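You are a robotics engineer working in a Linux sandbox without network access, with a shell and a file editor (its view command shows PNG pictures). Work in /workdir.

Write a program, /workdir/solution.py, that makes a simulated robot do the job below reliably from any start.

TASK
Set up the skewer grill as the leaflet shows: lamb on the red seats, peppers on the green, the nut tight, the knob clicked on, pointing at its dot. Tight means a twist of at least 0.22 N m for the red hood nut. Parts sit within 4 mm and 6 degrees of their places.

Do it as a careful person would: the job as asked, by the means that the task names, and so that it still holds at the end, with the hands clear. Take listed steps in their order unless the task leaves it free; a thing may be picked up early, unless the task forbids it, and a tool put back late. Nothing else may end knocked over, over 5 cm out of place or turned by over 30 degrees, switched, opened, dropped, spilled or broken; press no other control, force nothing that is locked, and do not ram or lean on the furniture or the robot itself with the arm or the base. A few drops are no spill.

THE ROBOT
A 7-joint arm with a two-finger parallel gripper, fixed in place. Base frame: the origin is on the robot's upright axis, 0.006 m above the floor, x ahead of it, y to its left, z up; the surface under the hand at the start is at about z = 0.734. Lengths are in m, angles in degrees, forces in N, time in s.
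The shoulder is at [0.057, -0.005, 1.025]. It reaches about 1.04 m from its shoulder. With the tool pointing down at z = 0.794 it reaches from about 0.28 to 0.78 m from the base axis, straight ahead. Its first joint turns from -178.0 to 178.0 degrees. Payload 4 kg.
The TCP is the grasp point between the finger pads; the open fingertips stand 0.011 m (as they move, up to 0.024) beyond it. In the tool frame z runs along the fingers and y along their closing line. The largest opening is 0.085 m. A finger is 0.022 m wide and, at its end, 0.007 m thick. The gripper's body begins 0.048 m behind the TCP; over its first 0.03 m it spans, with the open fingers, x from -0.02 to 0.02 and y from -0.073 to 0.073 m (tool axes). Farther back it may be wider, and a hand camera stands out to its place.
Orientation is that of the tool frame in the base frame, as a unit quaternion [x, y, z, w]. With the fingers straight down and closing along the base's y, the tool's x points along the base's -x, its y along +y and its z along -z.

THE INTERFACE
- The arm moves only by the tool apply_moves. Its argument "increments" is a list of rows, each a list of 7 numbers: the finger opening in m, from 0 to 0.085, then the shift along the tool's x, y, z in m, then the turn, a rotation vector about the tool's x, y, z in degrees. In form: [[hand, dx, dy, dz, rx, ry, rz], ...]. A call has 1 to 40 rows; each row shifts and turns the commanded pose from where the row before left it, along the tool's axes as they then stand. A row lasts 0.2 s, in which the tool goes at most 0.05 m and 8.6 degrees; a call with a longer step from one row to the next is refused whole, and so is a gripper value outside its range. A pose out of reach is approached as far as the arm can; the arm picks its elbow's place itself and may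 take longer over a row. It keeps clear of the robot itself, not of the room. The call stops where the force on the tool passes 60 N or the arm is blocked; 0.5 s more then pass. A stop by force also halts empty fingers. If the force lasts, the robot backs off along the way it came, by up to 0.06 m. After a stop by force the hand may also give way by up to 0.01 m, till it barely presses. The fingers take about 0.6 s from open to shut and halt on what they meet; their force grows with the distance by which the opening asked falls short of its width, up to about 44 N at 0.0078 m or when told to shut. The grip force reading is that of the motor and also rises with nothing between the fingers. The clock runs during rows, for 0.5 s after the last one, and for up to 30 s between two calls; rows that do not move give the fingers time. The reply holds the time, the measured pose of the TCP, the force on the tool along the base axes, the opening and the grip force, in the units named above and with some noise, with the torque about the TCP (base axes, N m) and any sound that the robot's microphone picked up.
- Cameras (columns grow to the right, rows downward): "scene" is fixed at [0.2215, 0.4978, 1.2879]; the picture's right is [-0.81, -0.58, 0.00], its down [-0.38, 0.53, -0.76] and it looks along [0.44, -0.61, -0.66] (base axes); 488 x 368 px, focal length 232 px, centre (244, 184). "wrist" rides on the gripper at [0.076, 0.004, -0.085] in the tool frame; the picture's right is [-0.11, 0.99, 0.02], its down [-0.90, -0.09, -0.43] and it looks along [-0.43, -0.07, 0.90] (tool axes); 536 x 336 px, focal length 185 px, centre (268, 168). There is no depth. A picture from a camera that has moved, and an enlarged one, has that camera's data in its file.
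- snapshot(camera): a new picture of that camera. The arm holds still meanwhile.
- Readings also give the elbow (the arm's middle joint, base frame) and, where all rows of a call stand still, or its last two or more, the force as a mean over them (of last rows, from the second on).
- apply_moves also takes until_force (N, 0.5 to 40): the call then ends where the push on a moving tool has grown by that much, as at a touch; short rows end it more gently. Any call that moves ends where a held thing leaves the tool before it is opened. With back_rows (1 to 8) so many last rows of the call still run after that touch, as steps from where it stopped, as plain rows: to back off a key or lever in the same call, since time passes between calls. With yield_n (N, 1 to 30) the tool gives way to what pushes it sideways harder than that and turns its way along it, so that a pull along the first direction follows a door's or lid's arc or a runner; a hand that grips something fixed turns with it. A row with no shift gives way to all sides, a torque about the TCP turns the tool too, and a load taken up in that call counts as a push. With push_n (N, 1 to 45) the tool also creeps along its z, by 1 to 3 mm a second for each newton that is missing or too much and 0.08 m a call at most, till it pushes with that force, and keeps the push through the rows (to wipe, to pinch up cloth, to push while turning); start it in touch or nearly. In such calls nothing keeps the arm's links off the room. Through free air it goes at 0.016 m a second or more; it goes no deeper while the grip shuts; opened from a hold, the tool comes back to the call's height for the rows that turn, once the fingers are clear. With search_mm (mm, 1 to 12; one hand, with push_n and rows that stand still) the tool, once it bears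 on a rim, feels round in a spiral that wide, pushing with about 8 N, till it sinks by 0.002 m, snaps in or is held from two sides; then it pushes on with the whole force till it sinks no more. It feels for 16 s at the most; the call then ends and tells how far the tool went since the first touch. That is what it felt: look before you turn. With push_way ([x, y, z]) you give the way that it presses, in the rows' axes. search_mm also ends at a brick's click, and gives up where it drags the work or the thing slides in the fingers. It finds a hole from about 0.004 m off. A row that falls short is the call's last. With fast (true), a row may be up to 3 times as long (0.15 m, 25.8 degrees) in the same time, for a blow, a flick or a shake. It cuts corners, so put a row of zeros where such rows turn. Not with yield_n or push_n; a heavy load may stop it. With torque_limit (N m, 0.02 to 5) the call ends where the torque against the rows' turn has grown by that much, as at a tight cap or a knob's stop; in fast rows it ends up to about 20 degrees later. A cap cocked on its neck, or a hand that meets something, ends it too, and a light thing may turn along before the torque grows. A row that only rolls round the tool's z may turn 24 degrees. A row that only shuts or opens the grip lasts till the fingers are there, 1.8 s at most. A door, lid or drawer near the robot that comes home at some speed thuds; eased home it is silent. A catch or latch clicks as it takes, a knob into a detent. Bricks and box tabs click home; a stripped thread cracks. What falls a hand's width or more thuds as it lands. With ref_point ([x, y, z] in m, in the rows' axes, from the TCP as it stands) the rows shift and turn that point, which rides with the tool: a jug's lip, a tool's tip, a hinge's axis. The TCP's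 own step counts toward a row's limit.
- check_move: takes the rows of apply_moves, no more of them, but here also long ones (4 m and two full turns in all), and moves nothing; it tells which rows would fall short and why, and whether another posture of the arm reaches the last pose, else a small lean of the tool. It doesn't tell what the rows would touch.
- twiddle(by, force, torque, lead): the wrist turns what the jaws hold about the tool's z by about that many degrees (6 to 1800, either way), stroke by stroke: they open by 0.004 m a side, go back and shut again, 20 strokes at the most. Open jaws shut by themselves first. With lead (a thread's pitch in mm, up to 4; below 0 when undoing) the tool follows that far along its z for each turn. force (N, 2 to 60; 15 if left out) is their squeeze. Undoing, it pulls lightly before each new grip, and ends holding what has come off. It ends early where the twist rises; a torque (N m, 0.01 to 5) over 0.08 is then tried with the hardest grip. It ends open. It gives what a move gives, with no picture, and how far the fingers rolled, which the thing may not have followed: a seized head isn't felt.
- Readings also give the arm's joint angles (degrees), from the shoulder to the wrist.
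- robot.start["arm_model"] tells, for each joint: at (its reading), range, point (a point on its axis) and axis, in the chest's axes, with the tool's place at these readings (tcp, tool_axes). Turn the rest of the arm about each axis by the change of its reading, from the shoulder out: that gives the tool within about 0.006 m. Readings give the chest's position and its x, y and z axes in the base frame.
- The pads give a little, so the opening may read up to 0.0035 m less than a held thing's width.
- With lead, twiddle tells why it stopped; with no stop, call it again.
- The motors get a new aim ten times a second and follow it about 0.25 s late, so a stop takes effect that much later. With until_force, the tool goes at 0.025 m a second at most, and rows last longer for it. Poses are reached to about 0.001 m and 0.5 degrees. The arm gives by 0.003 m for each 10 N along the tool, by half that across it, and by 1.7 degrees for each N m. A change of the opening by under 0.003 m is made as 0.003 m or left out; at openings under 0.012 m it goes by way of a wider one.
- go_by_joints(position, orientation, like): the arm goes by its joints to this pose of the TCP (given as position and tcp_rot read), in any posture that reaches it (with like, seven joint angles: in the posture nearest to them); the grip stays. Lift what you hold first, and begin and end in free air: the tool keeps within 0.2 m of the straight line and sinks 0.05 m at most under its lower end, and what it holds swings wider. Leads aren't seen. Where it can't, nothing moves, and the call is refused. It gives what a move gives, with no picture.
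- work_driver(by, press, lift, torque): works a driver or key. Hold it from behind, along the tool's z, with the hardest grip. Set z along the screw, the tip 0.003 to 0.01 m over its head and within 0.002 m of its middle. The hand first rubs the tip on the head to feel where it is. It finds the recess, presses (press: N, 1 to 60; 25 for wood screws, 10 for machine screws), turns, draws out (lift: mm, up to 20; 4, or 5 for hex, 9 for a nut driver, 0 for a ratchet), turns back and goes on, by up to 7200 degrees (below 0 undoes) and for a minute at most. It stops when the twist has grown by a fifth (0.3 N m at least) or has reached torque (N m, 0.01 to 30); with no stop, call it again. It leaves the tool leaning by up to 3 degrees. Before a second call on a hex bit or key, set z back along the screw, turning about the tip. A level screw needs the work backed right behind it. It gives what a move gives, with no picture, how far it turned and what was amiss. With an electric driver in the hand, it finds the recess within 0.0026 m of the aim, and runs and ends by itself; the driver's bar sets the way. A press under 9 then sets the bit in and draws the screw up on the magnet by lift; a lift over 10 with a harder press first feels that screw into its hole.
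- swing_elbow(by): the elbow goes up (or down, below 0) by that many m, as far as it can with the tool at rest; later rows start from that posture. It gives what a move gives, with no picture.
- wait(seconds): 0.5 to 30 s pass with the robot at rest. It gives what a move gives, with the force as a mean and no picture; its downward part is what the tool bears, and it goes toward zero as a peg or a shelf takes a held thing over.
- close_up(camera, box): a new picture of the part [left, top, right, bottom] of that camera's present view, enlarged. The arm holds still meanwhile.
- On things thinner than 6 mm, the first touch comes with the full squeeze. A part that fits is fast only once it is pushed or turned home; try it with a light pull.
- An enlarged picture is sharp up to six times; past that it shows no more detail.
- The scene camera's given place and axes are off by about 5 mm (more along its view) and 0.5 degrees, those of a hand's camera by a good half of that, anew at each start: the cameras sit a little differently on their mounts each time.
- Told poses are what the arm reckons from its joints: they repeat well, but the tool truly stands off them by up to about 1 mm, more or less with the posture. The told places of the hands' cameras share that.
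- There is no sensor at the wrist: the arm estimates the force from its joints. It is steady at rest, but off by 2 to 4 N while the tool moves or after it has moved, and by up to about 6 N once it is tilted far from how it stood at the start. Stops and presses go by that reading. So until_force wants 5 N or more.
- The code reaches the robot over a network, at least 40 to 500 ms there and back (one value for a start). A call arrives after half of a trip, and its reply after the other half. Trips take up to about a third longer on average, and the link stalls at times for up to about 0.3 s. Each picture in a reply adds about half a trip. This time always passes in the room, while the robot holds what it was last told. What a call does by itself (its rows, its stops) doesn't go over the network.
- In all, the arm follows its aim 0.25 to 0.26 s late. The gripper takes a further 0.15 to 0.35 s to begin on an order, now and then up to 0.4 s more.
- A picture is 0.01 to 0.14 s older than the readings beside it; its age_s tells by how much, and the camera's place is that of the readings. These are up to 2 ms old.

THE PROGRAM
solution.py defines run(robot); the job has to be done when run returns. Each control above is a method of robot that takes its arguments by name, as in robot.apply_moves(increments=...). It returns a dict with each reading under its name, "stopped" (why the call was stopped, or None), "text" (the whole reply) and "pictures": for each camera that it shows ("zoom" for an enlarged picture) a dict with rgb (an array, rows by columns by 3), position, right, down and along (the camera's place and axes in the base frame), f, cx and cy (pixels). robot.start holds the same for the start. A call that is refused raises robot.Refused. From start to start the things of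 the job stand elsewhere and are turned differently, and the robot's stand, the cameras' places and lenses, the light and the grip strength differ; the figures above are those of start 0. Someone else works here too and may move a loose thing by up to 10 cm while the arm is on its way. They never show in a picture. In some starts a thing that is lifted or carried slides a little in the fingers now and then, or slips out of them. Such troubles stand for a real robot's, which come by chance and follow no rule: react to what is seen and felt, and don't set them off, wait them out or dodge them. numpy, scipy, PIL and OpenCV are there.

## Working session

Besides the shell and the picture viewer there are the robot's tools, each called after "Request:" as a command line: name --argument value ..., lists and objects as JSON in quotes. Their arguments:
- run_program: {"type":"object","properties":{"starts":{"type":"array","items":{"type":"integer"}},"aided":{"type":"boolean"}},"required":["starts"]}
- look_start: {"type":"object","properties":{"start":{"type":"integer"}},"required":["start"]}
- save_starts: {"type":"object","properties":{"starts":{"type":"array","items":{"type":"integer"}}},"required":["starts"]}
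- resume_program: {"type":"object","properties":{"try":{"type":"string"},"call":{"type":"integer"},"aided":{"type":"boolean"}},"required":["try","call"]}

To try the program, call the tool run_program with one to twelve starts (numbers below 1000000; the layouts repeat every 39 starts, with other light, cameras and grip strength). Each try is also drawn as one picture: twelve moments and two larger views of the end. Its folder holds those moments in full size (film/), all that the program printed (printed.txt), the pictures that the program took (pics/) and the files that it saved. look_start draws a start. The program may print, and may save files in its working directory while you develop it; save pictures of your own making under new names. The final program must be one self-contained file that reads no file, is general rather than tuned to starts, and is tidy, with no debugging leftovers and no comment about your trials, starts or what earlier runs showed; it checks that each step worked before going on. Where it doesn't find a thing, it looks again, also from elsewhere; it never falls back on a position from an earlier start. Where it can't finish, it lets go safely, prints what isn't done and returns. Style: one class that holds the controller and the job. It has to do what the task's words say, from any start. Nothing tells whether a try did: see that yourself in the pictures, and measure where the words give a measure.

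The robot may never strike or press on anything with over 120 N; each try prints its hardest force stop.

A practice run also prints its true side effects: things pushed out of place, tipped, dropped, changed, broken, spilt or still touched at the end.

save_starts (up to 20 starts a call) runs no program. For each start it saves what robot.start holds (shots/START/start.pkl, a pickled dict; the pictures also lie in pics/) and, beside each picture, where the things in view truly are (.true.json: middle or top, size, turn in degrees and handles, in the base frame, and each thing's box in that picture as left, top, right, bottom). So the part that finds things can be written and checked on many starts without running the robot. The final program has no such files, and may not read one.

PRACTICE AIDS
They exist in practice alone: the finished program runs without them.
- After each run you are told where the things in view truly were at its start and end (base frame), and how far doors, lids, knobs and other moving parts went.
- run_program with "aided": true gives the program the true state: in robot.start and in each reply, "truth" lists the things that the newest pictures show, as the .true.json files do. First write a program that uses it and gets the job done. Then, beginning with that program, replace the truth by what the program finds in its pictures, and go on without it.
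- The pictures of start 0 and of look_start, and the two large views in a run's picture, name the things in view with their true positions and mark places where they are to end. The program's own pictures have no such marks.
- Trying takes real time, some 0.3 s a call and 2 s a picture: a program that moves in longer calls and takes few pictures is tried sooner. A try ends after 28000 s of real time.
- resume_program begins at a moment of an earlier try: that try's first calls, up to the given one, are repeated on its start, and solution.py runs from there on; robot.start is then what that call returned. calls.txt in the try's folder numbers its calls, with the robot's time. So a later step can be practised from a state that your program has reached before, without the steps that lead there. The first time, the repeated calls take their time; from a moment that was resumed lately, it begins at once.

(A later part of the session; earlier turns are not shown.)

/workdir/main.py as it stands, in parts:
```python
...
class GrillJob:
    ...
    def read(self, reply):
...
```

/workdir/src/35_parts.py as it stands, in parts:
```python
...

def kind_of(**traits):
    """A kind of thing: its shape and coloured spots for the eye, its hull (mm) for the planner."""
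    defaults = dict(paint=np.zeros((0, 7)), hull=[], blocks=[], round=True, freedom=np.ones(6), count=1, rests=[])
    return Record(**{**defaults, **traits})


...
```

```bash
cd /workdir && cat src/50_arm.py src/60_survey.py
```

```text
# ---------------------------------------------------------------- the robot at work

def carried(part, position, axes):
    """A part that is given in a frame, seen from outside that frame."""
    return changed(part, origin=position + axes @ part.origin, axes=axes @ part.axes)


def relative(part, position, axes):
    return carried(part, -position @ axes, axes.T)


def holding(part, grip):
    """A part in the tool frame, as a grip holds it."""
    tcp = grip.height * part.scale * Z + grip.tool[:, 2] * (grip.depth * part.scale - fingertip(grip.width * part.scale))
    return changed(part, origin=-tcp @ grip.tool, axes=grip.tool.T, grip=grip, width=grip.width * part.scale)


def corners(centre, radius):
    return centre + np.column_stack(grid(*[(-radius, radius)] * 3)) * 0.75


class GrillJob:
    """The robot's controller and the job."""

    def __init__(self, robot):
        self.robot = robot
        start = robot.start
        self.arm = upright_arm(start['arm_model'], np.array(start['chest position']))
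        self.errors = np.zeros(13)
        self.read(start)
        self.aim = (self.position, self.axes)
        self.opening = OPEN
        camera = view_of(start['pictures']['wrist'], np.zeros((2, 7, 3)))
        tool = np.array(start['chest axes']).T @ np.array(start['arm_model']['tool_axes']).T
        self.camera = corrected(changed(camera, told_eye=(camera.told_eye - self.position) @ tool,
                                        told_axes=tool.T @ camera.told_axes), self.errors)
        self.body = body_balls(self.camera.eye - 0.04 * self.camera.axes[:, 2])
        self.palette = self.grill = self.table = self.held = None
        self.fixed, self.loose, self.unknown, self.flats = [], [], [], []
        self.places, self.doubts = [], []
        self.twists = itertools.cycle((0, 35, -35))

    # ------------------------------------------------------------ what is where

    def fitted(self):
        return [carried(place.part, self.grill.origin, self.grill.axes) for place in self.places if place.part]

    def things(self, but=None):
        return [part for part in [self.grill] * bool(self.grill) + self.fixed + self.fitted() + self.loose
                if part is not but]

    def solids(self, but=None):
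        return self.unknown + [solid for part in [self.table] * bool(self.table) + self.things(but)
                               for solid in solids_of(part)]

    def hand(self):
        """The hand and what it holds as balls in the tool frame."""
        return np.vstack([finger_balls(self.gap), self.body] + ([hull_balls(self.held)] if self.held else []))

    # ------------------------------------------------------------ moving

    def read(self, reply):
        self.reply = reply
        self.joints = np.array(reply['joint angles'])
        turned, shift = arm_error(joint_lines(self.arm, self.joints), self.errors[6:])
        self.position = turned @ reply['position'] + shift
        self.axes = turned @ Rotation.from_quat(reply['tcp_rot']).as_matrix()
        self.gap = reply['finger_gap']
        return reply

    def rows(self, steps, **options):
        """Runs rows of shift and turn; tells whether they ran to their end."""
        reply = self.read(self.robot.apply_moves(
            increments=[[float(self.opening), *map(float, step)] for step in steps], **options))
        if reply['stopped'] or 'push_n' in options:
            self.aim = (self.position, self.axes)
        return not reply['stopped']

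    def move(self, position, axes=None, speed=0.1, **options):
        """A straight move of the tool; tells whether it got there."""
        start, now = self.aim
        axes = now if axes is None else axes
        turn = rotation_vector(now.T @ axes)
        count = int(max(norm(position - start) / (0.2 * speed), norm(turn) / 5)) + 1
        steps = [np.append((position - start) @ now @ rotation(turn * i / count), turn) / count for i in range(count)]
        self.aim = (position, axes)
        return all(self.rows(steps[first:first + 40], **options) for first in range(0, count, 40))

    def feel_to(self, position, axes=None):
        """A straight move that is slow at its end and stops at a touch; tells whether it got there."""
        way = position - self.aim[0]
        return ((norm(way) < 0.016 or self.move(position - 0.012 * unit(way), axes, 0.025, until_force=TOUCH))
                and self.move(position, axes, 0.01, until_force=TOUCH))

    def set_fingers(self, opening):
        self.opening = min(opening, OPEN)
        self.rows(np.zeros((1, 6)))

    def posture_clearance(self, joints, balls, solids):
        """The gap of the hand and the forearm to the solids in each posture."""
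        positions, axes, elbow, wrist = forward(self.arm, joints)
        forearm = ball_row((0, 0, 0), (0, 0, 0.315), 0.065)
        return np.minimum(clearance(balls, positions, axes, solids),
                          clearance(forearm, wrist, frame(elbow - wrist), solids))

    def raised(self, joints):
        """Postures like the given one, with the tool higher up and, where need be, nearer."""
        position, axes, _, _ = forward(self.arm, joints)
        found = [joints]
        for rise in (0.06, 0.13, 0.21, 0.3, 0.4):
            places = position + rise * Z - np.outer(np.arange(0, 0.22, 0.03), unit(position * (X + Y)))
            options = inverse(self.arm, places, np.array([axes] * len(places)), joints[2])
            if joints[5] < 0:
                options = wrap(options * [1, 1, 1, 1, 1, -1, 1] + [0, 0, 0, 0, 180, 0, 180])
            good = np.isfinite(strain(self.arm, options)) & (np.abs(options - joints).max(1) < 120)
            found += list(options[good][:1])
        return found

    def route(self, goal):
        """Postures by which the arm gets to a goal posture without touching anything."""
        balls, solids = self.hand(), self.solids()
        ends = np.array([self.joints, goal])
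        end_gaps, end_places = self.posture_clearance(ends, balls, solids), forward(self.arm, ends)[0]

        @functools.cache
        def free(a, b):
            way = np.linspace(a, b, int(norm(np.subtract(a, b) * LEVERS) / 4) + 4)[1:-1]
            away = norm(forward(self.arm, way)[0][:, None] - end_places)
            needed = np.minimum(np.min(end_gaps - 0.3 * np.abs(end_gaps) - MM + 0.15 * away, 1), 0.028)
            return np.all(self.posture_clearance(way, balls, solids) >= needed)

        pairs = list(itertools.product(self.raised(self.joints), self.raised(goal)))
        paths = [[self.joints, a, b, goal] for a, b in pairs]
        for a, b in pairs:
            tucked = np.array([(a[0] + b[0]) / 2, 5, 0, 65, 0, 80, (a[6] + b[6]) / 2])
            paths.append([self.joints, a, tucked, b, goal])
        for path in sorted(paths, key=lambda path: norm(np.diff(path, axis=0) * LEVERS).sum()):
            if all(free(tuple(a), tuple(b)) for a, b in itertools.pairwise(path) if a is not b):
                return [b for a, b in itertools.pairwise(path) if a is not b]
        raise RuntimeError('the arm has no free way')

    def swing_to(self, joints, position, axes, depth=0):
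        """One move by the joints; one that the robot refuses is made in halves."""
        turned, shift = arm_error(joint_lines(self.arm, joints), self.errors[6:])
        try:
            self.read(self.robot.go_by_joints(position=((position - shift) @ turned).tolist(), like=joints.tolist(),
                                              orientation=Rotation.from_matrix(turned.T @ axes).as_quat().tolist()))
        except self.robot.Refused as refusal:
            if depth == 2:
                raise RuntimeError(f'the arm cannot go there: {refusal}') from refusal
            half = (self.joints + joints) / 2
            self.swing_to(half, *forward(self.arm, half)[:2], depth + 1)
            self.swing_to(joints, position, axes, depth + 1)
        self.aim = (position, axes)
        if self.reply['stopped']:
            self.aim = (self.position, self.axes)
            raise RuntimeError(f'the arm was stopped: {self.reply["stopped"]}')

    def travel(self, joints, position, axes):
        for via in self.route(joints)[:-1]:
            self.swing_to(via, *forward(self.arm, via)[:2])
        self.swing_to(joints, position, axes)

    def best_posture(self, stops, axes, costs):
        """Of several straight paths through 'stops' (stops x paths), the cheapest and how to begin it."""
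        kept = np.argsort(costs)[:min(np.isfinite(costs).sum(), 1500 // len(stops))]
        if not len(kept):
            return Record(cost=np.inf)
        joints = np.array([postures(self.arm, stop[kept], axes[kept]) for stop in stops])
        swept = np.nan_to_num(np.abs(np.diff(joints, axis=0, prepend=joints[:1])).max((0, 3)))
        costs = (costs[kept] + strain(self.arm, joints).max(0) + (swept / 45) ** 4
                 + np.nan_to_num(np.abs(joints[0] - self.joints).max(-1)) / 200)
        posture, path = np.unravel_index(np.argsort(costs, axis=None)[:30], costs.shape)
        gaps = self.posture_clearance(np.nan_to_num(joints[:, posture, path]).reshape(-1, 7), self.body[:1], self.solids())
        costs = np.where(gaps.reshape(len(stops), -1).min(0) > 0.005, costs[posture, path], np.inf)
        best = costs.argmin()
        index = kept[path[best]]
        return Record(cost=costs[best], index=index, joints=joints[0, posture[best], path[best]],
                      stops=stops[:, index], axes=axes[index])

    # ------------------------------------------------------------ looking

    def shoot(self, points, grain):
        """A picture that holds the points, tiled from close-ups so that a pixel spans about 'grain' (mm)."""
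        size = np.array(self.camera.rgb.shape[1::-1], float)
        pixels, depth = project(self.camera, (points - self.position) @ self.axes)
        low, high = np.clip(pixels.min(0), 0, size - 1), np.clip(pixels.max(0) + 1, 1, size)
        zoom = np.clip(depth.mean() / self.camera.f / (grain * MM), 1, 6)
        tiles = np.clip(np.ceil((high - low) * zoom / size - 0.25), 1, 2)
        zoom = min(np.min(tiles * size / (high - low)), 6)
        tiles = np.minimum(tiles, np.floor(zoom + 0.25))
        step = size / max(zoom, tiles.max())
        corner = np.clip((low + high - tiles * step) / 2, 0, np.maximum(size - tiles * step, 0))
        pictures = [[self.robot.close_up(camera='wrist', box=[*map(float, at), *map(float, np.minimum(at + step, size))])
                     ['pictures']['zoom'] for at in (corner + step * (column, row) for column in range(int(tiles[0])))]
                    for row in range(int(tiles[1]))]
        view = corrected(view_of(pictures[0][0], joint_lines(self.arm, self.joints)), self.errors)
        view.rgb = joined([joined([np.float32(picture['rgb']) for picture in row], 1) for row in pictures], 0)
        view.distance = depth.mean()
        position, axes = self.tool_in(view)
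        balls = np.vstack([finger_balls(self.gap), self.body[:3]])
        view.free = outside_balls(view, position + balls[:, :3] @ axes.T, balls[:, 3] + MM)
        self.palette = self.palette or palette_of(view, spread_over(points.mean(0), 0.33, 0.008))
        return classify(prepare(view), self.palette)

    def tool_in(self, view):
        axes = view.axes @ self.camera.axes.T
        return view.eye - axes @ self.camera.eye, axes

    def settle(self):
        return self.read(self.robot.wait(seconds=0.5))

    def face(self, target, azimuth, lean, distance, roll=None, sight=(-0.14, 0, 1)):
        """Brings the camera to see a target, as nearly as can be from the given side (0: the robot's)."""
        azimuths, leans, spins, scales = grid(turns(12), np.arange(5, 62, 8), turns(12), (1, 1.25))
        ways, bearing = direction(azimuths + azimuth_of(target), leans), azimuth_of(target)
        axes = frame(-ways, direction(bearing)) @ about(Z, spins) @ frame(np.array(sight), X).T
        positions = target + ways * (distance * scales)[:, None] - axes @ self.camera.eye
        costs = angle_between(ways, direction(bearing + 180 + azimuth, lean)) / 5 + 10 * (scales - 1)
        if roll is not None:
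            costs += angle_between(axes[:, :, 1], direction(bearing - 90 + roll)) / 15
        costs[clearance(self.hand(), positions, axes, self.solids()) < 0.028] = np.inf
        plan = self.best_posture(positions[None], axes, costs)
        if np.isinf(plan.cost):
            raise RuntimeError('there is no place to look from')
        self.travel(plan.joints, plan.stops[0], plan.axes)
        self.settle()

    def look(self, centre, radius, grain, *stance, **options):
        self.face(centre, *stance, **options)
        return self.shoot(centre + radius * direction(turns(12)), grain)

    def sight_grill(self, view):
        """The grill as one picture shows it, or None."""
        seen = refine([view], refine([view], self.grill, (), (6, 6, 10, 0, 0, 3)))
        if seen.score < 0.45:
            seen = refine([view], find_grill([view], self.grill.origin, 0.15, self.grill.scale))
        return seen if seen.score > 0.45 and trace(view, seen)[3].mean() > 0.35 else None

    def get_bearings(self):
        """Finds grill, leaflet and table in a picture from high up, and gives that picture."""
        for bearing in (12, 40, -15, 25, 0):
            centre = 0.58 * direction(bearing) + TABLE_HEIGHT * Z
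            self.grill, self.palette = None, None
            self.unknown = [box(centre + 0.3 * X, np.eye(3), (0.6, 1.5, 0.26))]
            view = self.look(centre, 0.6, 1.4, 0, 15, 0.6, 0)
            seen = refine([view], find_grill([view], centre, 0.4, 1.0))
            if seen.score > 0.45:
                scale = (view.eye[2] - TABLE_HEIGHT) / (view.eye[2] - seen.origin[2])
                self.grill = thing(GRILL, view.eye + scale * (seen.origin - view.eye), seen.axes, scale)
                self.fixed = [find_leaflet([view], self.grill.origin)]
                self.table = find_table([view], self.fixed[0])
                self.unknown = [box(self.table.origin, self.table.axes, (0.47, 0.6, 0.17)),
                                cylinder(self.grill.origin, Z, 0.11, 0, 0.22)]
                return view
        raise RuntimeError('the grill was not found')

    def measure_grill(self, views):
        """Calibrates on the grill from these and further pictures; leaves out those from before it was moved."""
        sightings = [(view, seen) for view in views if (seen := self.sight_grill(view))]
        for _ in range(3):
            for stance in ((0, 35, 0.3, 0), (-90, 32, 0.34, 90), (90, 32, 0.34, -90), (0, 15, 0.42, 160)):
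                view = self.look(middle_of(self.grill), 0.13, 0.5, *stance)
                if seen := self.sight_grill(view):
                    sightings.append((view, seen))
                    self.grill = changed(seen, origin=np.append(seen.origin[:2], self.grill.origin[2]))
            while len(sightings) >= 5:
                errors, grill = calibrate(sightings, self.grill)
                if all(edge_score([corrected(view, errors)], grill) > 0.7 * seen.score for view, seen in sightings):
                    self.errors, self.grill = errors, changed(grill, score=np.median([seen.score for _, seen in sightings]))
                    self.camera = corrected(self.camera, errors)
                    return
                del sightings[0]
        raise RuntimeError('the grill could not be measured')

    def pictures_of(self, centre, radius, twist=0):
        """Three pictures of a part of the table from different sides."""
        distance = 0.2 + 0.9 * radius
        return [self.look(centre + 0.03 * Z, radius, 3.2 * radius, azimuth + twist, lean, distance, 0 if radius > 0.2 else None)
                for azimuth, lean in ((-55, 32), (180, 8), (55, 32))]

    def sweep(self, twist=0):
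        return [view for side in (0.29, -0.29)
                for view in self.pictures_of(in_room(self.table, (-0.19, side, 0)), 0.33, twist)]

    def missing(self, kind):
        return kind.count - sum(part.kind is kind for part in self.things() + [self.held] * bool(self.held))

    def detect(self, views, centre, radius):
        """Adds the missing parts that the pictures show on a disc of the table."""
        centre = np.append(centre[:2], self.grill.origin[2])
        for kind in (LAMB, PEPPER, HOOD, GUARD, NUT, KNOB, CUP):
            if self.missing(kind):
                found = find_parts(views, kind, self.grill.scale, centre, radius, self.things(), self.missing(kind))
                self.loose += [changed(part, views=best_views(views, middle_of(part))) for part in found]

    def survey(self):
        """Finds the grill and all parts, and calibrates the camera on the way."""
        views = [self.get_bearings()] + self.sweep()
        self.measure_grill(views)
        views = [corrected(view, self.errors) for view in views]
        leaflet = find_leaflet(views, self.grill.origin)
        self.table = find_table(views, leaflet)
        self.fixed = [leaflet, find_board(views, self.grill.origin, self.grill.scale)]
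        self.detect(views[1:], in_room(self.table, (-0.19, 0, 0)), 0.62)
        self.flats = [part.origin for part in self.loose if part.kind in (CUP, HOOD) and part.axes[2, 2] > 0.998]
        self.unknown = []
        view = self.shoot(corners(middle_of(self.grill), 0.11), 0.8)
        colours = sample(view.colours, project(view, in_room(self.grill, GRILL.paint[:48, :3]))[0]).reshape(6, 8, -1)
        redness = (colours[..., RED] - colours[..., GREEN]).mean(1)
        steps = ([(CUP, seat + 40 * Z) for seat in SEATS], [(GUARD, 40 * Z)],
                 [(LAMB if red > np.median(redness) else PEPPER, seat + 44 * Z) for seat, red in zip(SEATS, redness)],
                 [(HOOD, 188 * Z)], [(NUT, 228 * Z)], [(KNOB, 127 * X + 30 * Z)])
        self.places = [Record(step=step, kind=kind, origin=origin * MM, part=None)
                       for step, places in enumerate(steps) for kind, origin in places]

    def search(self, centre, radius):
        """Looks anew at a part of the table: forgets what is gone from there and finds what is missing."""
        views = self.pictures_of(np.append(centre[:2], self.grill.origin[2]), radius + 0.04, next(self.twists))
        self.loose = [part for part in self.loose if norm((middle_of(part) - centre)[:2]) > radius]
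        self.detect(views, centre, radius + 0.04)
```

```bash
cd /workdir && cat src/70_job.py; cat dev/go.py dev/trace.py dv.sh mk.sh
```

```text
    # ------------------------------------------------------------ planning

    def crowding(self, gap, stops, axes, but=None):
        """For each path of the hand, the cost of coming near things; infinite where it would hit one."""
        solids = self.solids(but)
        floors = [solid for solid in solids if not solid.round and solid.half[:2].min() > 0.1]
        others = [solid for solid in solids if not any(solid is floor for floor in floors)]
        way = np.concatenate([np.linspace(a, b, int(norm(b - a).max() / 0.03) + 2)[1:]
                              for a, b in itertools.pairwise(stops)] + [stops[:1]])
        poses = way.reshape(-1, 3), np.tile(axes, (len(way), 1, 1))
        costs = 0
        for balls, group, least, ample in ((finger_balls(gap), floors, -2, 2), (finger_balls(gap), others, -4, 7),
                                           (self.body, solids, 3, 22)):
            gaps = clearance(balls, *poses, group, ample * MM).reshape(len(way), -1).min(0) / MM
            costs = costs + np.where(gaps > least, 14 * ramp(gaps, ample, least) ** 3, np.inf)
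        return costs

    def plan_pick(self, part, hold):
        """The best way to take a loose part with a hold: stand-off, grip and lifted place."""
        poses = [part]
        if part.kind is GUARD:
            poses.append(placed(GUARD, middle_of(part), part.axes @ about(X, 180), part.scale))
        spins = about(Z, turns(24 if part.kind.round else 1))
        level = about(Z, azimuth_of(part.axes[2]) * part.kind.round)
        axes = np.concatenate([pose.axes @ about(Z, azimuth_of(pose.axes[2]) * part.kind.round) @ spins @ hold.axes.T
                               for pose in poses])
        positions = np.repeat([pose.origin for pose in poses], len(spins), 0) - axes @ hold.origin
        positions, axes = positions[axes[:, 2, 2] < -0.15], axes[axes[:, 2, 2] < -0.15]
        if not len(axes):
            return Record(cost=np.inf)
        up = part.axes[:, 2] if part.axes[2, 2] > 0.97 else Z
        stops = np.array([positions - 0.065 * axes[..., 2], positions, positions + 0.065 * up])
        costs = self.crowding(hold.width + 2 * FINGER_ROOM, stops, axes, part) + 3 * np.abs(axes[:, 2, 1])
        return changed(self.best_posture(stops, axes, costs + hold.grip.cost), part=part, hold=hold)

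    def plan_put(self, hold, origins, part_axes, rise):
        """The best way to set a held part down in one of several poses: hover, release and stand-off."""
        axes = part_axes @ hold.axes.T
        positions = origins - axes @ hold.origin
        stops = np.array([positions + rise * Z, positions, positions - 0.055 * axes[..., 2]])
        costs = self.crowding(hold.width + 8 * MM, stops, axes, getattr(hold, 'source', None))
        if hold.kind in (LAMB, PEPPER):
            sight = ball_row(hold.origin + 0.02 * unit(self.camera.eye - hold.origin), self.camera.eye, 0.006)
            costs += 3 * (clearance(sight, stops[0], axes, self.solids()) < 0)
        return self.best_posture(stops, axes, costs)

    def plan_fit(self, hold, place):
        axes = self.grill.axes @ about(Z, turns(24) if hold.kind.round else [180])
        return self.plan_put(hold, in_room(self.grill, place.origin), axes, (hold.kind.entry * hold.scale + 12) * MM)

    def burden(self, part):
        """The cost of what a part would drag along when it is lifted."""
        depths = [max(clash(changed(part, origin=part.origin + rise * Z), other) for rise in (0.012, 0.025, 0.04))
                  for other in self.loose if other is not part]
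        return np.maximum(np.array(depths) / MM - 2, 0).sum()

    def plan_step(self, places):
        """Which part to take next and how, and its place; None for that where it must be regripped first."""
        place = max((place for place in places if any(part.kind is place.kind for part in self.loose)),
                    key=lambda place: norm(in_room(self.grill, place.origin)), default=None)
        plans = []
        for kind in {place.kind.name: place.kind for place in places}.values():
            parts = [part for part in self.loose if part.kind is kind]
            place = max((place for place in places if place.kind is kind), key=lambda place: norm(in_room(self.grill, place.origin)[:2]))
            nearness = -20 * norm(in_room(self.grill, place.origin)[:2])
            for grip in kind.grips if parts else ():
                fit = self.plan_fit(holding(parts[0], grip), place).cost if grip.final else np.inf
                plans += [Record(cost=min(fit, REGRIP) + nearness + self.burden(part), part=part, grip=grip,
                                 place=place if fit < REGRIP else None) for part in parts]
        best = Record(cost=np.inf)
        for plan in sorted(plans, key=lambda plan: plan.cost + plan.grip.cost):
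            if plan.cost + plan.grip.cost + 0.5 < best.cost:
                pick = self.plan_pick(plan.part, holding(plan.part, plan.grip))
                if plan.cost + pick.cost < best.cost:
                    best = changed(pick, cost=plan.cost + pick.cost, place=plan.place)
        if np.isinf(best.cost):
            raise RuntimeError(f'no {places[0].kind.name} can be gripped')
        return best

    # ------------------------------------------------------------ taking and setting down

    def still_there(self, view, part):
        others = self.things(part)
        return trace(view, part, others)[3].mean() < 0.6 or edge_score([view], part, others) > 0.2

    def take(self, plan):
        """Goes to a part, makes sure where it lies, grips and lifts it."""
        part, hold = plan.part, plan.hold
        self.travel(plan.joints, plan.stops[0], plan.axes)
        self.set_fingers(hold.width + 2 * FINGER_ROOM)
        others = self.things(part)
        view = self.shoot(corners(middle_of(part), 0.1), 0.45)
        seen = refine(part.views + [view], part, others, leeway(part.kind, 1.5))
        self.note('pregrasp', seen.score, edge_score([view], seen, others), (middle_of(seen) - middle_of(part)) / MM)
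        if edge_score([view], seen, others) < 0.3 or not all(self.still_there(view, other) for other in self.loose):
            self.doubts.append((middle_of(part), 0.14))
            raise RuntimeError(f'things near the {part.kind.name} have moved')
        turned = seen.axes @ part.axes.T
        position, axes = seen.origin + turned @ (plan.stops[1] - part.origin), turned @ plan.axes
        self.move(position - 0.045 * axes[:, 2], axes)
        if not self.feel_to(position):
            self.move(self.position - 2 * MM * axes[:, 2], axes)
        short = norm(self.position - position)
        if short < 6 * MM:
            self.set_fingers(0)
        if short >= 6 * MM or abs(self.gap - hold.width + 1.5 * MM) > 3.5 * MM:
            self.set_fingers(hold.width + 2 * FINGER_ROOM)
            self.move(plan.stops[0])
            self.doubts.append((middle_of(part), 0.14))
            raise RuntimeError(f'the {part.kind.name} was not gripped')
        self.loose = [other for other in self.loose if other is not part]
        self.held = changed(hold, origin=hold.origin + (position - self.position) @ self.axes * (X + Z), gap=self.gap)
        self.move(self.aim[0] + plan.stops[2] - plan.stops[1], speed=0.06)
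        self.settle()
        self.check_hold()

    def check_hold(self):
        """Looks how the held part sits in the fingers."""
        held = self.held
        if self.gap < held.gap - 4 * MM:
            raise RuntimeError(f'the {held.kind.name} slipped out')
        balls = hull_balls(carried(held, self.position, self.axes))
        view = self.shoot(np.vstack([corners(ball[:3], ball[3] + 0.012) for ball in balls]), 0.3)
        position, axes = self.tool_in(view)
        pivoted = changed(carried(held, position, axes), kind=changed(held.kind, middle=held.grip.height * Z))
        for spread in ((3, 0.7, 3, 1, 5, 1), (1.5, 0.5, 1.5, 0.7, 2, 0.7)):
            pivoted = refine([view], pivoted, self.things(), spread, axes)
        self.held = changed(relative(pivoted, position, axes), kind=held.kind)
        self.note('hold', pivoted.score, (self.held.origin - held.origin) / MM, rotation_vector(self.held.axes @ held.axes.T))

    def assembly(self):
        """The grill with the parts that sit firmly on it, as one shape."""
        pieces = [changed(piece, at=piece.at + place.origin) for place in self.places
                  if place.part and place.kind in (CUP, GUARD, HOOD) for piece in place.kind.shape]
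        return changed(self.grill, kind=changed(GRILL, shape=GRILL.shape + GRILL_DETAILS + pieces, paint=np.zeros((0, 7))))

    def check_grill(self, around):
        """Makes sure that the grill stands where it did."""
        view = self.shoot(corners(around, 0.09), 0.45)
        others = [part for part in self.fitted() if part.kind not in (CUP, GUARD, HOOD)]
        others += [carried(self.held, *self.tool_in(view))] if self.held else []
        seen = refine([view], self.assembly(), others, (1, 1, 0, 0, 0, 0.3))
        self.note('grill', seen.score, (seen.origin - self.grill.origin) / MM, rotation_vector(seen.axes @ self.grill.axes.T)[2])
        if seen.score > 0.3:
            self.grill = changed(self.grill, origin=seen.origin, axes=seen.axes)
        return view

    def over(self, place, rise):
        """The tool pose that holds the part upright at a height over its place."""
        axes = self.aim[1]
        if self.held.kind.round:
            axes = swing(axes @ self.held.axes[:, 2], Z) @ axes
        else:
            axes = self.grill.axes @ about(Z, 180) @ self.held.axes.T
        return in_room(self.grill, place.origin) + rise * Z - axes @ self.held.origin, axes

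    def height_over(self, place):
        return (carried(self.held, self.position, self.axes).origin - in_room(self.grill, place.origin))[2]

    def line_up(self, place):
        """Brings the held part right over its place, by sight."""
        plan = self.plan_fit(self.held, place)
        if np.isinf(plan.cost):
            raise RuntimeError(f'the {place.kind.name} cannot be fitted as it is held')
        self.travel(plan.joints, plan.stops[0], plan.axes)
        self.settle()
        self.check_hold()
        self.check_grill(in_room(self.grill, place.origin))
        entry = place.kind.entry * self.grill.scale * MM
        self.move(*self.over(place, entry + 6 * MM), speed=0.03)
        self.settle()
        miss = in_room(self.grill, place.origin) - carried(self.held, self.position, self.axes).origin
        self.note('miss', miss / MM)
        return self.aim[0] + miss

    def let_go(self):
        self.set_fingers(self.held.width + 8 * MM)
        self.held = None
        self.move(self.aim[0] - 0.055 * self.aim[1][:, 2], speed=0.06)
        self.settle()

    def fit(self, place):
        goal = self.line_up(place)
        self.feel_to(goal - 6 * MM * Z)
        self.note('height', self.height_over(place) / MM)
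        if place.kind in (NUT, KNOB):
            raise KeyboardInterrupt
        if self.height_over(place) > 4 * MM:
            raise KeyboardInterrupt
        self.let_go()
        target = thing(place.kind, in_room(self.grill, place.origin), self.grill.axes @ about(Z, 180), self.grill.scale)
        view = self.check_grill(middle_of(target))
        seen = refine([view], target, self.things(), leeway(place.kind, 1.5))
        self.note('placed', seen.score, (seen.origin - target.origin) / MM, angle_between(seen.axes[:, 2], Z))
        place.part = relative(target, self.grill.origin, self.grill.axes)

    def step(self):
        step = min(place.step for place in self.places if not place.part)
        plan = self.plan_step([place for place in self.places if place.step == step and not place.part])
        self.note('PLAN', plan.part.kind.name, plan.part.origin, plan.cost, plan.place and plan.place.origin, plan.hold.axes[:, 2], plan.joints)
        if not plan.place:
            raise KeyboardInterrupt
        self.take(plan)
        self.fit(plan.place)

def run(robot):
    j,L=start_job(robot,STATE)
    try:
        if not STATE:
            j.survey(); j.note('errors',j.errors,j.grill.origin,j.grill.scale,j.grill.score,j.table.score)
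            for p in j.things(): j.note(p.kind.name,p.score,middle_of(p),p.axes[:,2])
        while True:
            j.save(); j.step()
    except BaseException: traceback.print_exc(file=L); j.save()
    L.close()

# ---- development tail: logging, pictures and state
import pickle,time,traceback,os
np.set_printoptions(precision=3,suppress=True,linewidth=220,legacy='1.25')
def crop(v,parts,p,size=.1,px=200,others=()):
    z=px/(size*pixels_per_metre(v,p)); u=project(v,p)[0]; M=np.array([[z,0,px/2-z*u[0]],[0,z,px/2-z*u[1]]])
    im=cv2.warpAffine(np.float32(v.rgb),M,(px,px),flags=cv2.INTER_CUBIC); im=np.uint8(np.clip(im*min(2.5,235/(np.percentile(im,98)+1)),0,255))[...,::-1].copy()
    for part in parts:
        _,u,_,seen=trace(v,part,[o for o in others if o is not part])
        for x,y in np.rint(u[seen]*z+M[:,2]).astype(int):
            if 0<=x<px and 0<=y<px: im[y,x]=(255,255,0)
    return im
KINDS={k.name:k for k in (GRILL,TABLE,LEAFLET,BOARD,CUP,GUARD,HOOD,LAMB,PEPPER,NUT,KNOB)}
class Pk(pickle.Pickler):
    def persistent_id(s,o):
        if type(o) is Record:
            if KINDS.get(getattr(o,'name',0)) is o: return ('kind',o.name)
            if hasattr(o,'file'): return ('view',o.file,o.eye,o.axes)
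def read_view(f):
    v=pickle.load(open(f,'rb')); v.rgb=np.float32(cv2.imdecode(v.rgb,1)); v.free=np.float32(cv2.imdecode(v.free,0)); v.file=f; return classify(prepare(v),v.palette)
class Up(pickle.Unpickler):
    def __init__(s,f): super().__init__(open(f,'rb')); s.dir=os.path.dirname(f); s.c={}
    def persistent_load(s,i):
        if i[0]=='kind': return KINDS[i[1]]
        f=os.path.join(s.dir,i[1])
        if f not in s.c: s.c[f]=read_view(f)
        return changed(s.c[f],eye=i[2],axes=i[3])
class Spy:
    def __init__(s,robot,L): s.r=robot; s.n=0; s.L=L; s.start=robot.start; s.Refused=robot.Refused; s.T=open('texts.txt','w')
    def __getattr__(s,name):
        def f(**kw):
            s.n+=1
            try: r=getattr(s.r,name)(**kw)
            except s.Refused as e: print('   REFUSED',s.n,name,e,kw.get('like') and np.round(kw['like']),file=s.L,flush=True); raise
            extra={k:v for k,v in r.items() if k not in('time_s','position','tcp_rot','force','torque','finger_gap','finger_force','joint angles','elbow','chest position','chest axes','text','pictures','truth') and v is not None and 'mean' not in k}
            if name!='close_up':
                print('#',s.n,name,{k:(v if k!='increments' else (len(v),np.round(v[0],4).tolist())) for k,v in kw.items() if k not in('like','orientation')},'\n',r['text'],file=s.T,flush=True)
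                if extra: print('   call',s.n,name,extra,'F',r.get('force'),file=s.L,flush=True)
            return r
        return f
def start_job(robot,state=None):
    L=open('log.txt','w'); t0=time.time(); spy=Spy(robot,L); J=GrillJob; G=globals(); last={}
    def note(s,*a): print('%.0f/%.0f #%d'%(time.time()-t0,s.reply['time_s'],spy.n),*[round(x,2) if isinstance(x,float) else x.round(1) if isinstance(x,np.ndarray) and np.abs(x).max()>1 else x for x in a],file=L,flush=True)
    def save(s): Pk(open('state%04d.pkl'%spy.n,'wb')).dump({k:v for k,v in vars(s).items() if k not in('robot','twists')}); s.note('state saved')
    J.note=note; J.save=save; shoot=J.shoot; ref=refine
    def shoot2(s,*a):
        v=shoot(s,*a); f='view%04d.pkl'%spy.n
        w=Record(**{k:x for k,x in vars(v).items() if k not in('tones','edges','fields','colours')}); w.palette=s.palette
        w.rgb=cv2.imencode('.png',np.uint8(np.clip(v.rgb+.5,0,255)))[1]; w.free=cv2.imencode('.png',np.uint8(v.free))[1]
        pickle.dump(w,open(f,'wb')); v.file=f; last['v']=v; last['i']=0; return v
    def refine2(views,part,others=(),*a,**k):
        p=ref(views,part,others,*a,**k)
        if views and views[-1] is last.get('v') and last['i']<6:
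            Pk(open('fit%04d_%d.pkl'%(spy.n,last['i']),'wb')).dump((views,changed(part,views=0),[changed(o,views=0) for o in others],a,k,changed(p,views=0))); last['i']+=1
        return p
    J.shoot=shoot2; G['refine']=refine2
    if state:
        j=J.__new__(J); vars(j).update(Up(state).load()); j.robot=spy; j.twists=itertools.cycle((0,35,-35)); spy.n=int(state[-8:-4])
    else: j=J(spy)
    return j,L
#!/bin/bash
# ./dv.sh tail.py [state]
cd /workdir; if [ -n "$2" ]; then echo "STATE='/workdir/$2'" > dev/_s.py; else echo "STATE=None" > dev/_s.py; fi; ./mk.sh dev/trace.py dev/_s.py $1
#!/bin/bash
cd /workdir; cat src/[0-9]*.py > main.py; cat main.py "$@" > solution.py; python3 -m py_compile solution.py
```

```bash
cd /workdir && python3 - <<'E'
import re
p='src/35_parts.py'; s=open(p).read()
s=s.replace("def kind_of(**traits):","def kind_of(name, **traits):").replace("return Record(**{**defaults, **traits})","return Record(name=name, **{**defaults, **traits})")
open(p,'w').write(s)
E
./dv.sh dev/go.py; head -c 2500 runs/009_start0/texts.txt
```

```text
# 1 go_by_joints {'position': [0.39534276659437206, 0.08749241147042043, 1.218104498709842]} 
 time_s: 8.3
position: [0.3952, 0.0873, 1.2183]
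tcp_rot: [0.978, 0.102, 0.18, -0.02]
force: [-0.3, -1.5, 0.6]
torque: [0.01, -0.23, -0.12]
finger_gap: 0.0853
finger_force: 0.0
joint angles: [12.7, -9.7, -2.0, 87.2, 0.5, 81.6, -2.8]
elbow: [-0.0081, -0.0211, 1.4399]
chest position: [0.0, -0.0001, 1.0248]
chest axes: [[1.0, 0.0, 0.0], [0.0, 1.0, 0.0], [0.0, 0.0, 1.0]]
# 2 wait {'seconds': 0.5} 
 time_s: 9.5
position: [0.3954, 0.0874, 1.218]
tcp_rot: [0.978, 0.102, 0.18, -0.02]
force: [-0.3, -1.4, 0.5]
mean force: [-0.19, -1.41, 0.48]
torque: [-0.01, -0.24, -0.12]
finger_gap: 0.0853
finger_force: 0.1
joint angles: [12.7, -9.6, -2.0, 87.2, 0.5, 81.6, -2.7]
elbow: [-0.007, -0.021, 1.4402]
chest position: [0.0, -0.0001, 1.0248]
chest axes: [[1.0, 0.0, 0.0], [0.0, 1.0, 0.0], [0.0, 0.0, 1.0]]
# 7 go_by_joints {'position': [0.4314632368758891, 0.37821238367020427, 1.1065611579081622]} 
 time_s: 15.8
position: [0.4309, 0.3788, 1.106]
tcp_rot: [0.927, 0.244, 0.226, 0.175]
force: [1.3, -0.9, -1.6]
torque: [-0.23, -0.21, 0.05]
finger_gap: 0.0853
finger_force: 0.2
joint angles: [62.8, 25.7, -2.1, 71.5, 34.3, 82.8, -39.6]
elbow: [0.1479, 0.1591, 1.404]
chest position: [0.0, -0.0001, 1.0248]
chest axes: [[1.0, 0.0001, 0.0], [-0.0001, 1.0, 0.0], [0.0, 0.0, 1.0]]
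# 8 wait {'seconds': 0.5} 
 time_s: 16.9
position: [0.4311, 0.378, 1.1066]
tcp_rot: [0.927, 0.244, 0.226, 0.174]
force: [1.4, -0.9, -1.6]
mean force: [1.38, -0.93, -1.5]
torque: [-0.22, -0.2, 0.05]
finger_gap: 0.0853
finger_force: 0.1
joint angles: [62.7, 25.5, -2.1, 71.5, 34.3, 82.7, -39.5]
elbow: [0.148, 0.159, 1.405]
chest position: [0.0, -0.0001, 1.0248]
chest axes: [[1.0, 0.0, 0.0], [0.0, 1.0, 0.0], [0.0, 0.0, 1.0]]
# 11 go_by_joints {'position': [0.5539291020060577, 0.25605543051575286, 1.1652135622088349]} 
 time_s: 20.1
position: [0.5538, 0.2561, 1.1651]
tcp_rot: [0.971, 0.209, 0.111, -0.026]
force: [-0.2, -2.0, -0.7]
torque: [0.21, -0.25, 0.1]
finger_gap: 0.0853
finger_force: 0.1
joint angles: [26.3, 25.1, -2.5, 53.9, 1.8, 88.0, -3.9]
elbow: [0.222, 0.0737, 1.4061]
chest position: [0.0, -0.0001, 1.0248]
chest axes: [[1.0, -0.0001, 0.0], [0.0001, 1.0, 0.0], [0.0, 0.0, 1.0]]
# 12 wait {'seconds': 0.5} 
 time_s: 21.2
position: [0.5538, 0.256, 1.1653]
tcp_rot: [0.971, 0.209, 0.111, -0.025]
force: [0.2, -1.7, -0.7]
mean force: [0.19, -1.72, -0.75]
torque: [0.22, -0.25, 0.05]
finger_gap: 0.0853
finger_force: 0.1
joint a# notes
```

Request:
run_program --starts '[0,2]'

```text
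start 0: the program ran to its end; ended at 130 s after 61 calls; force stops 0; side effects: grill cup5 is still touched; picture: runs/010_start0/film.png
truly, at the start (base frame, m): skewer grill middle [0.521, 0.03, 0.852], turned -107.0 degrees; drip cup middle [0.497, 0.352, 0.759], turned 123.0 degrees; drip cup middle [0.457, 0.277, 0.756], turned -84.0 degrees; drip cup middle [0.51, 0.171, 0.759], turned 109.0 degrees; drip cup middle [0.638, 0.31, 0.759], turned -11.0 degrees; drip cup middle [0.572, 0.265, 0.759], turned -74.0 degrees; drip cup middle [0.571, 0.164, 0.759], turned 69.0 degrees; lamb skewer middle [0.622, -0.175, 0.822], turned -106.0 degrees; pepper skewer middle [0.584, -0.312, 0.822], turned -133.0 degrees; lamb skewer middle [0.589, -0.209, 0.822], turned -110.0 degrees; pepper skewer middle [0.499, -0.303, 0.762], turned 7.0 degrees; lamb skewer middle [0.655, -0.293, 0.75], turned 20.0 degrees; pepper skewer middle [0.682, -0.395, 0.751], turned -77.0 degrees; heater guard middle [0.809, 0.316, 0.801], turned -164.0 degrees; grill hood middle [0.362, -0.246, 0.76], turned 12.0 degrees; red hood nut middle [0.764, 0.164, 0.745], turned 103.0 degrees
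truly, at the end (base frame, m): skewer grill middle [0.521, 0.03, 0.852], turned -107.0 degrees; drip cup middle [0.497, 0.352, 0.759], turned 123.0 degrees; drip cup middle [0.457, 0.277, 0.756], turned -84.0 degrees; drip cup middle [0.51, 0.171, 0.759], turned 109.0 degrees; drip cup middle [0.638, 0.31, 0.759], turned -11.0 degrees; drip cup middle [0.572, 0.265, 0.759], turned -74.0 degrees; drip cup middle [0.571, 0.164, 0.823], turned 69.0 degrees; lamb skewer middle [0.622, -0.175, 0.822], turned -106.0 degrees; pepper skewer middle [0.584, -0.312, 0.822], turned -133.0 degrees; lamb skewer middle [0.589, -0.209, 0.822], turned -110.0 degrees; pepper skewer middle [0.499, -0.303, 0.762], turned 7.0 degrees; lamb skewer middle [0.655, -0.293, 0.75], turned 20.0 degrees; pepper skewer middle [0.682, -0.395, 0.751], turned -77.0 degrees; heater guard middle [0.809, 0.316, 0.801], turned -164.0 degrees; grill hood middle [0.362, -0.246, 0.76], turned 12.0 degrees; red hood nut middle [0.764, 0.164, 0.745], turned 103.0 degrees

start 2: the program ran to its end; ended at 143 s after 65 calls; force stops 0; side effects: grill cup5 is still touched; picture: runs/010_start2/film.png
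truly, at the start (base frame, m): skewer grill middle [0.51, 0.054, 0.857], turned -106.0 degrees; drip cup middle [0.443, 0.442, 0.774], turned -111.0 degrees; drip cup middle [0.39, 0.333, 0.763], turned 115.0 degrees; drip cup middle [0.432, 0.254, 0.774], turned -145.0 degrees; drip cup middle [0.544, 0.409, 0.774], turned -113.0 degrees; drip cup middle [0.507, 0.304, 0.774], turned 58.0 degrees; drip cup middle [0.518, 0.213, 0.774], turned -40.0 degrees; lamb skewer middle [0.563, -0.097, 0.829], turned -87.0 degrees; pepper skewer middle [0.569, -0.226, 0.829], turned -87.0 degrees; lamb skewer middle [0.512, -0.168, 0.773], turned -12.0 degrees; pepper skewer middle [0.511, -0.259, 0.774], turned -22.0 degrees; lamb skewer middle [0.567, -0.183, 0.829], turned -87.0 degrees; pepper skewer middle [0.533, -0.359, 0.769], turned 105.0 degrees; heater guard middle [0.698, 0.365, 0.821], turned -32.0 degrees; grill hood middle [0.357, -0.204, 0.772], turned -66.0 degrees; red hood nut middle [0.622, 0.277, 0.77], turned 103.0 degrees
truly, at the end (base frame, m): skewer grill middle [0.51, 0.054, 0.857], turned -106.0 degrees; drip cup middle [0.443, 0.442, 0.774], turned -111.0 degrees; drip cup middle [0.39, 0.333, 0.763], turned 115.0 degrees; drip cup middle [0.432, 0.254, 0.774], turned -145.0 degrees; drip cup middle [0.544, 0.409, 0.774], turned -113.0 degrees; drip cup middle [0.507, 0.304, 0.774], turned 58.0 degrees; drip cup middle [0.518, 0.213, 0.839], turned -40.0 degrees; lamb skewer middle [0.563, -0.097, 0.829], turned -87.0 degrees; pepper skewer middle [0.569, -0.226, 0.829], turned -87.0 degrees; lamb skewer middle [0.512, -0.168, 0.773], turned -12.0 degrees; pepper skewer middle [0.511, -0.259, 0.774], turned -22.0 degrees; lamb skewer middle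 [0.567, -0.183, 0.829], turned -87.0 degrees; pepper skewer middle [0.533, -0.359, 0.769], turned 105.0 degrees; heater guard middle [0.698, 0.365, 0.821], turned -32.0 degrees; grill hood middle [0.357, -0.204, 0.772], turned -66.0 degrees; red hood nut middle [0.622, 0.277, 0.77], turned 103.0 degrees
```

```bash
cd /workdir && cat runs/010_start0/log.txt; tail -22 runs/010_start2/log.txt; tail -75 runs/010_start0/texts.txt | grep -v -e chest -e elbow -e joint
```

```text
202/80 #47 errors [-4.   2.2  1.9  0.1  0.6  0.1 -0.  -0.1 -0.  -0.  -0.   0.   0. ] [0.547 0.023 0.734] 1.04 0.81 0.73
202/80 #47 grill 0.81 [0.547 0.023 0.78 ] [-0.  0.  1.]
202/80 #47 leaflet 0.36 [ 0.806 -0.159  0.863] [ 0.5   -0.11   0.859]
202/80 #47 board 0.59 [ 0.462 -0.252  0.744] [-0. -0.  1.]
202/80 #47 lamb skewer 0.7 [ 0.652 -0.29   0.757] [ 0.357 -0.924 -0.135]
202/80 #47 lamb skewer 0.49 [ 0.59  -0.209  0.819] [0.027 0.011 1.   ]
202/80 #47 pepper skewer 0.59 [ 0.502 -0.307  0.763] [-0.289  0.954 -0.079]
202/80 #47 pepper skewer 0.59 [ 0.682 -0.396  0.75 ] [ 0.92   0.38  -0.098]
202/80 #47 hood 0.69 [ 0.363 -0.245  0.76 ] [0.006 0.001 1.   ]
202/80 #47 guard 0.63 [0.808 0.317 0.802] [0.    0.003 1.   ]
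202/80 #47 nut 0.87 [0.764 0.165 0.745] [-0.002  0.006  1.   ]
202/80 #47 knob 0.52 [ 0.353 -0.088  0.733] [-0.167  0.01  -0.986]
202/80 #47 cup 0.7 [0.571 0.165 0.759] [-0.001 -0.002  1.   ]
202/80 #47 cup 0.64 [0.572 0.266 0.759] [-0.003  0.005  1.   ]
202/80 #47 cup 0.7 [0.962 0.062 0.773] [-0.465 -0.872  0.151]
202/80 #47 cup 0.6 [0.511 0.172 0.759] [ 0.006 -0.002  1.   ]
202/80 #47 cup 0.59 [0.638 0.311 0.76 ] [-0.005  0.002  1.   ]
202/80 #47 cup 0.58 [0.497 0.353 0.76 ] [-0.024  0.011  1.   ]
202/80 #47 state saved
205/80 #47 PLAN cup [0.571 0.165 0.744] -10.75 [-0.055 -0.032  0.04 ] [ 0.309  0.    -0.951] [  7.   50.1   0.   70.9 -16.1  69.8 130.1]
   call 50 apply_moves {"joints allow a turn about the tool's z of": [330.0, -90.0]} F [1.2, -1.4, -0.3]
211/119 #54 pregrasp 0.68 0.68 [-0.037 -0.495  0.039]
   call 55 apply_moves {"joints allow a turn about the tool's z of": [330.0, -90.0]} F [1.2, -0.7, 0.5]
   call 56 apply_moves {"joints allow a turn about the tool's z of": [330.0, -90.0]} F [0.5, -1.4, 0.1]
   call 57 apply_moves {"joints allow a turn about the tool's z of": [340.0, -90.0]} F [0.5, -1.2, 0.0]
   call 58 apply_moves {"joints allow a turn about the tool's z of": [340.0, -90.0]} F [0.5, -1.0, 0.2]
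   call 59 apply_moves {"joints allow a turn about the tool's z of": [330.0, -90.0]} F [1.1, -0.6, 0.1]
221/129 #61 hold 0.66 [ 0.091 -0.603 -0.063] [-0.328 -0.214 -0.109]
Traceback (most recent call last):
  File "solution.py", line 1616, in run
    j.save(); j.step()
              ~~~~~~^^
  File "solution.py", line 1546, in step
    self.fit(plan.place)
    ~~~~~~~~^^^^^^^^^^^^
  File "solution.py", line 1525, in fit
    goal = self.line_up(place)
  File "solution.py", line 1504, in line_up
    plan = self.plan_fit(self.held, place)
  File "solution.py", line 1391, in plan_fit
    return self.plan_put(hold, in_room(self.grill, place.origin), axes, (hold.kind.entry * hold.scale + 12) * MM)
           ~~~~~~~~~~~~~^^^^^^^^^^^^^^^^^^^^^^^^^^^^^^^^^^^^^^^^^^^^^^^^^^^^^^^^^^^^^^^^^^^^^^^^^^^^^^^^^^^^^^^^^
  File "solution.py", line 1383, in plan_put
    costs = self.crowding(hold.width + 8 * MM, stops, axes, getattr(hold, 'source', None))
                          ^^^^^^^^^^
AttributeError: 'types.SimpleNamespace' object has no attribute 'width'
221/129 #61 state saved
   call 62 apply_moves {"joints allow a turn about the tool's z of": [350.0, -110.0]} F [-0.4, -0.5, -2.5]
   call 63 apply_moves {"joints allow a turn about the tool's z of": [350.0, -100.0]} F [-1.0, -0.3, -2.4]
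138/142 #65 hold 0.71 [-1.2  0.1  0. ] [-0.1  2.9  0. ]
Traceback (most recent call last):
  File "solution.py", line 1616, in run
    j.save(); j.step()
              ~~~~~~^^
  File "solution.py", line 1546, in step
    self.fit(plan.place)
    ~~~~~~~~^^^^^^^^^^^^
  File "solution.py", line 1525, in fit
    goal = self.line_up(place)
  File "solution.py", line 1504, in line_up
    plan = self.plan_fit(self.held, place)
  File "solution.py", line 1391, in plan_fit
    return self.plan_put(hold, in_room(self.grill, place.origin), axes, (hold.kind.entry * hold.scale + 12) * MM)
           ~~~~~~~~~~~~~^^^^^^^^^^^^^^^^^^^^^^^^^^^^^^^^^^^^^^^^^^^^^^^^^^^^^^^^^^^^^^^^^^^^^^^^^^^^^^^^^^^^^^^^^
  File "solution.py", line 1383, in plan_put
    costs = self.crowding(hold.width + 8 * MM, stops, axes, getattr(hold, 'source', None))
                          ^^^^^^^^^^
AttributeError: 'types.SimpleNamespace' object has no attribute 'width'
138/142 #65 state saved
force: [1.2, -0.7, 0.5]
torque: [-0.03, 0.12, 0.03]
finger_gap: 0.0603
finger_force: 0.1
# 56 apply_moves {'increments': (7, [0.0597, 0.0, 0.0, 0.0047, 0.0, 0.0, 0.0]), 'until_force': 6} 
 time_s: 122.9
position: [0.5749, 0.159, 0.7874]
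tcp_rot: [0.416, 0.896, 0.066, -0.141]
force: [0.5, -1.4, 0.1]
torque: [-0.09, -0.32, -0.08]
finger_gap: 0.06
finger_force: 0.0
# 57 apply_moves {'increments': (6, [0.0597, 0.0, -0.0, 0.002, 0.0, 0.0, 0.0]), 'until_force': 6} 
 time_s: 124.8
position: [0.5731, 0.162, 0.7768]
tcp_rot: [0.416, 0.896, 0.066, -0.141]
force: [0.5, -1.2, 0.0]
torque: [0.02, -0.05, 0.1]
finger_gap: 0.06
finger_force: 0.1
# 58 apply_moves {'increments': (1, [0.0, 0.0, 0.0, 0.0, 0.0, 0.0, 0.0])} 
 time_s: 126.5
position: [0.5731, 0.1618, 0.777]
tcp_rot: [0.416, 0.896, 0.066, -0.141]
force: [0.5, -1.0, 0.2]
mean force: [0.42, -1.09, 0.21]
torque: [-0.02, -0.07, 0.09]
finger_gap: 0.0473
finger_force: 43.2
# 59 apply_moves {'increments': (6, [0.0, 0.0033, -0.0, -0.0103, 0.0, 0.0, 0.0])} 
 time_s: 128.3
position: [0.5734, 0.1615, 0.8417]
tcp_rot: [0.416, 0.896, 0.066, -0.141]
force: [1.1, -0.6, 0.1]
torque: [-0.26, 0.01, -0.17]
finger_gap: 0.0473
finger_force: 43.3
# 60 wait {'seconds': 0.5} 
 time_s: 129.4
position: [0.5734, 0.1615, 0.8413]
tcp_rot: [0.417, 0.896, 0.066, -0.141]
force: [1.2, -0.7, 0.2]
mean force: [1.18, -0.68, 0.26]
torque: [-0.24, 0.02, -0.17]
finger_gap: 0.0473
finger_force: 44.0
```

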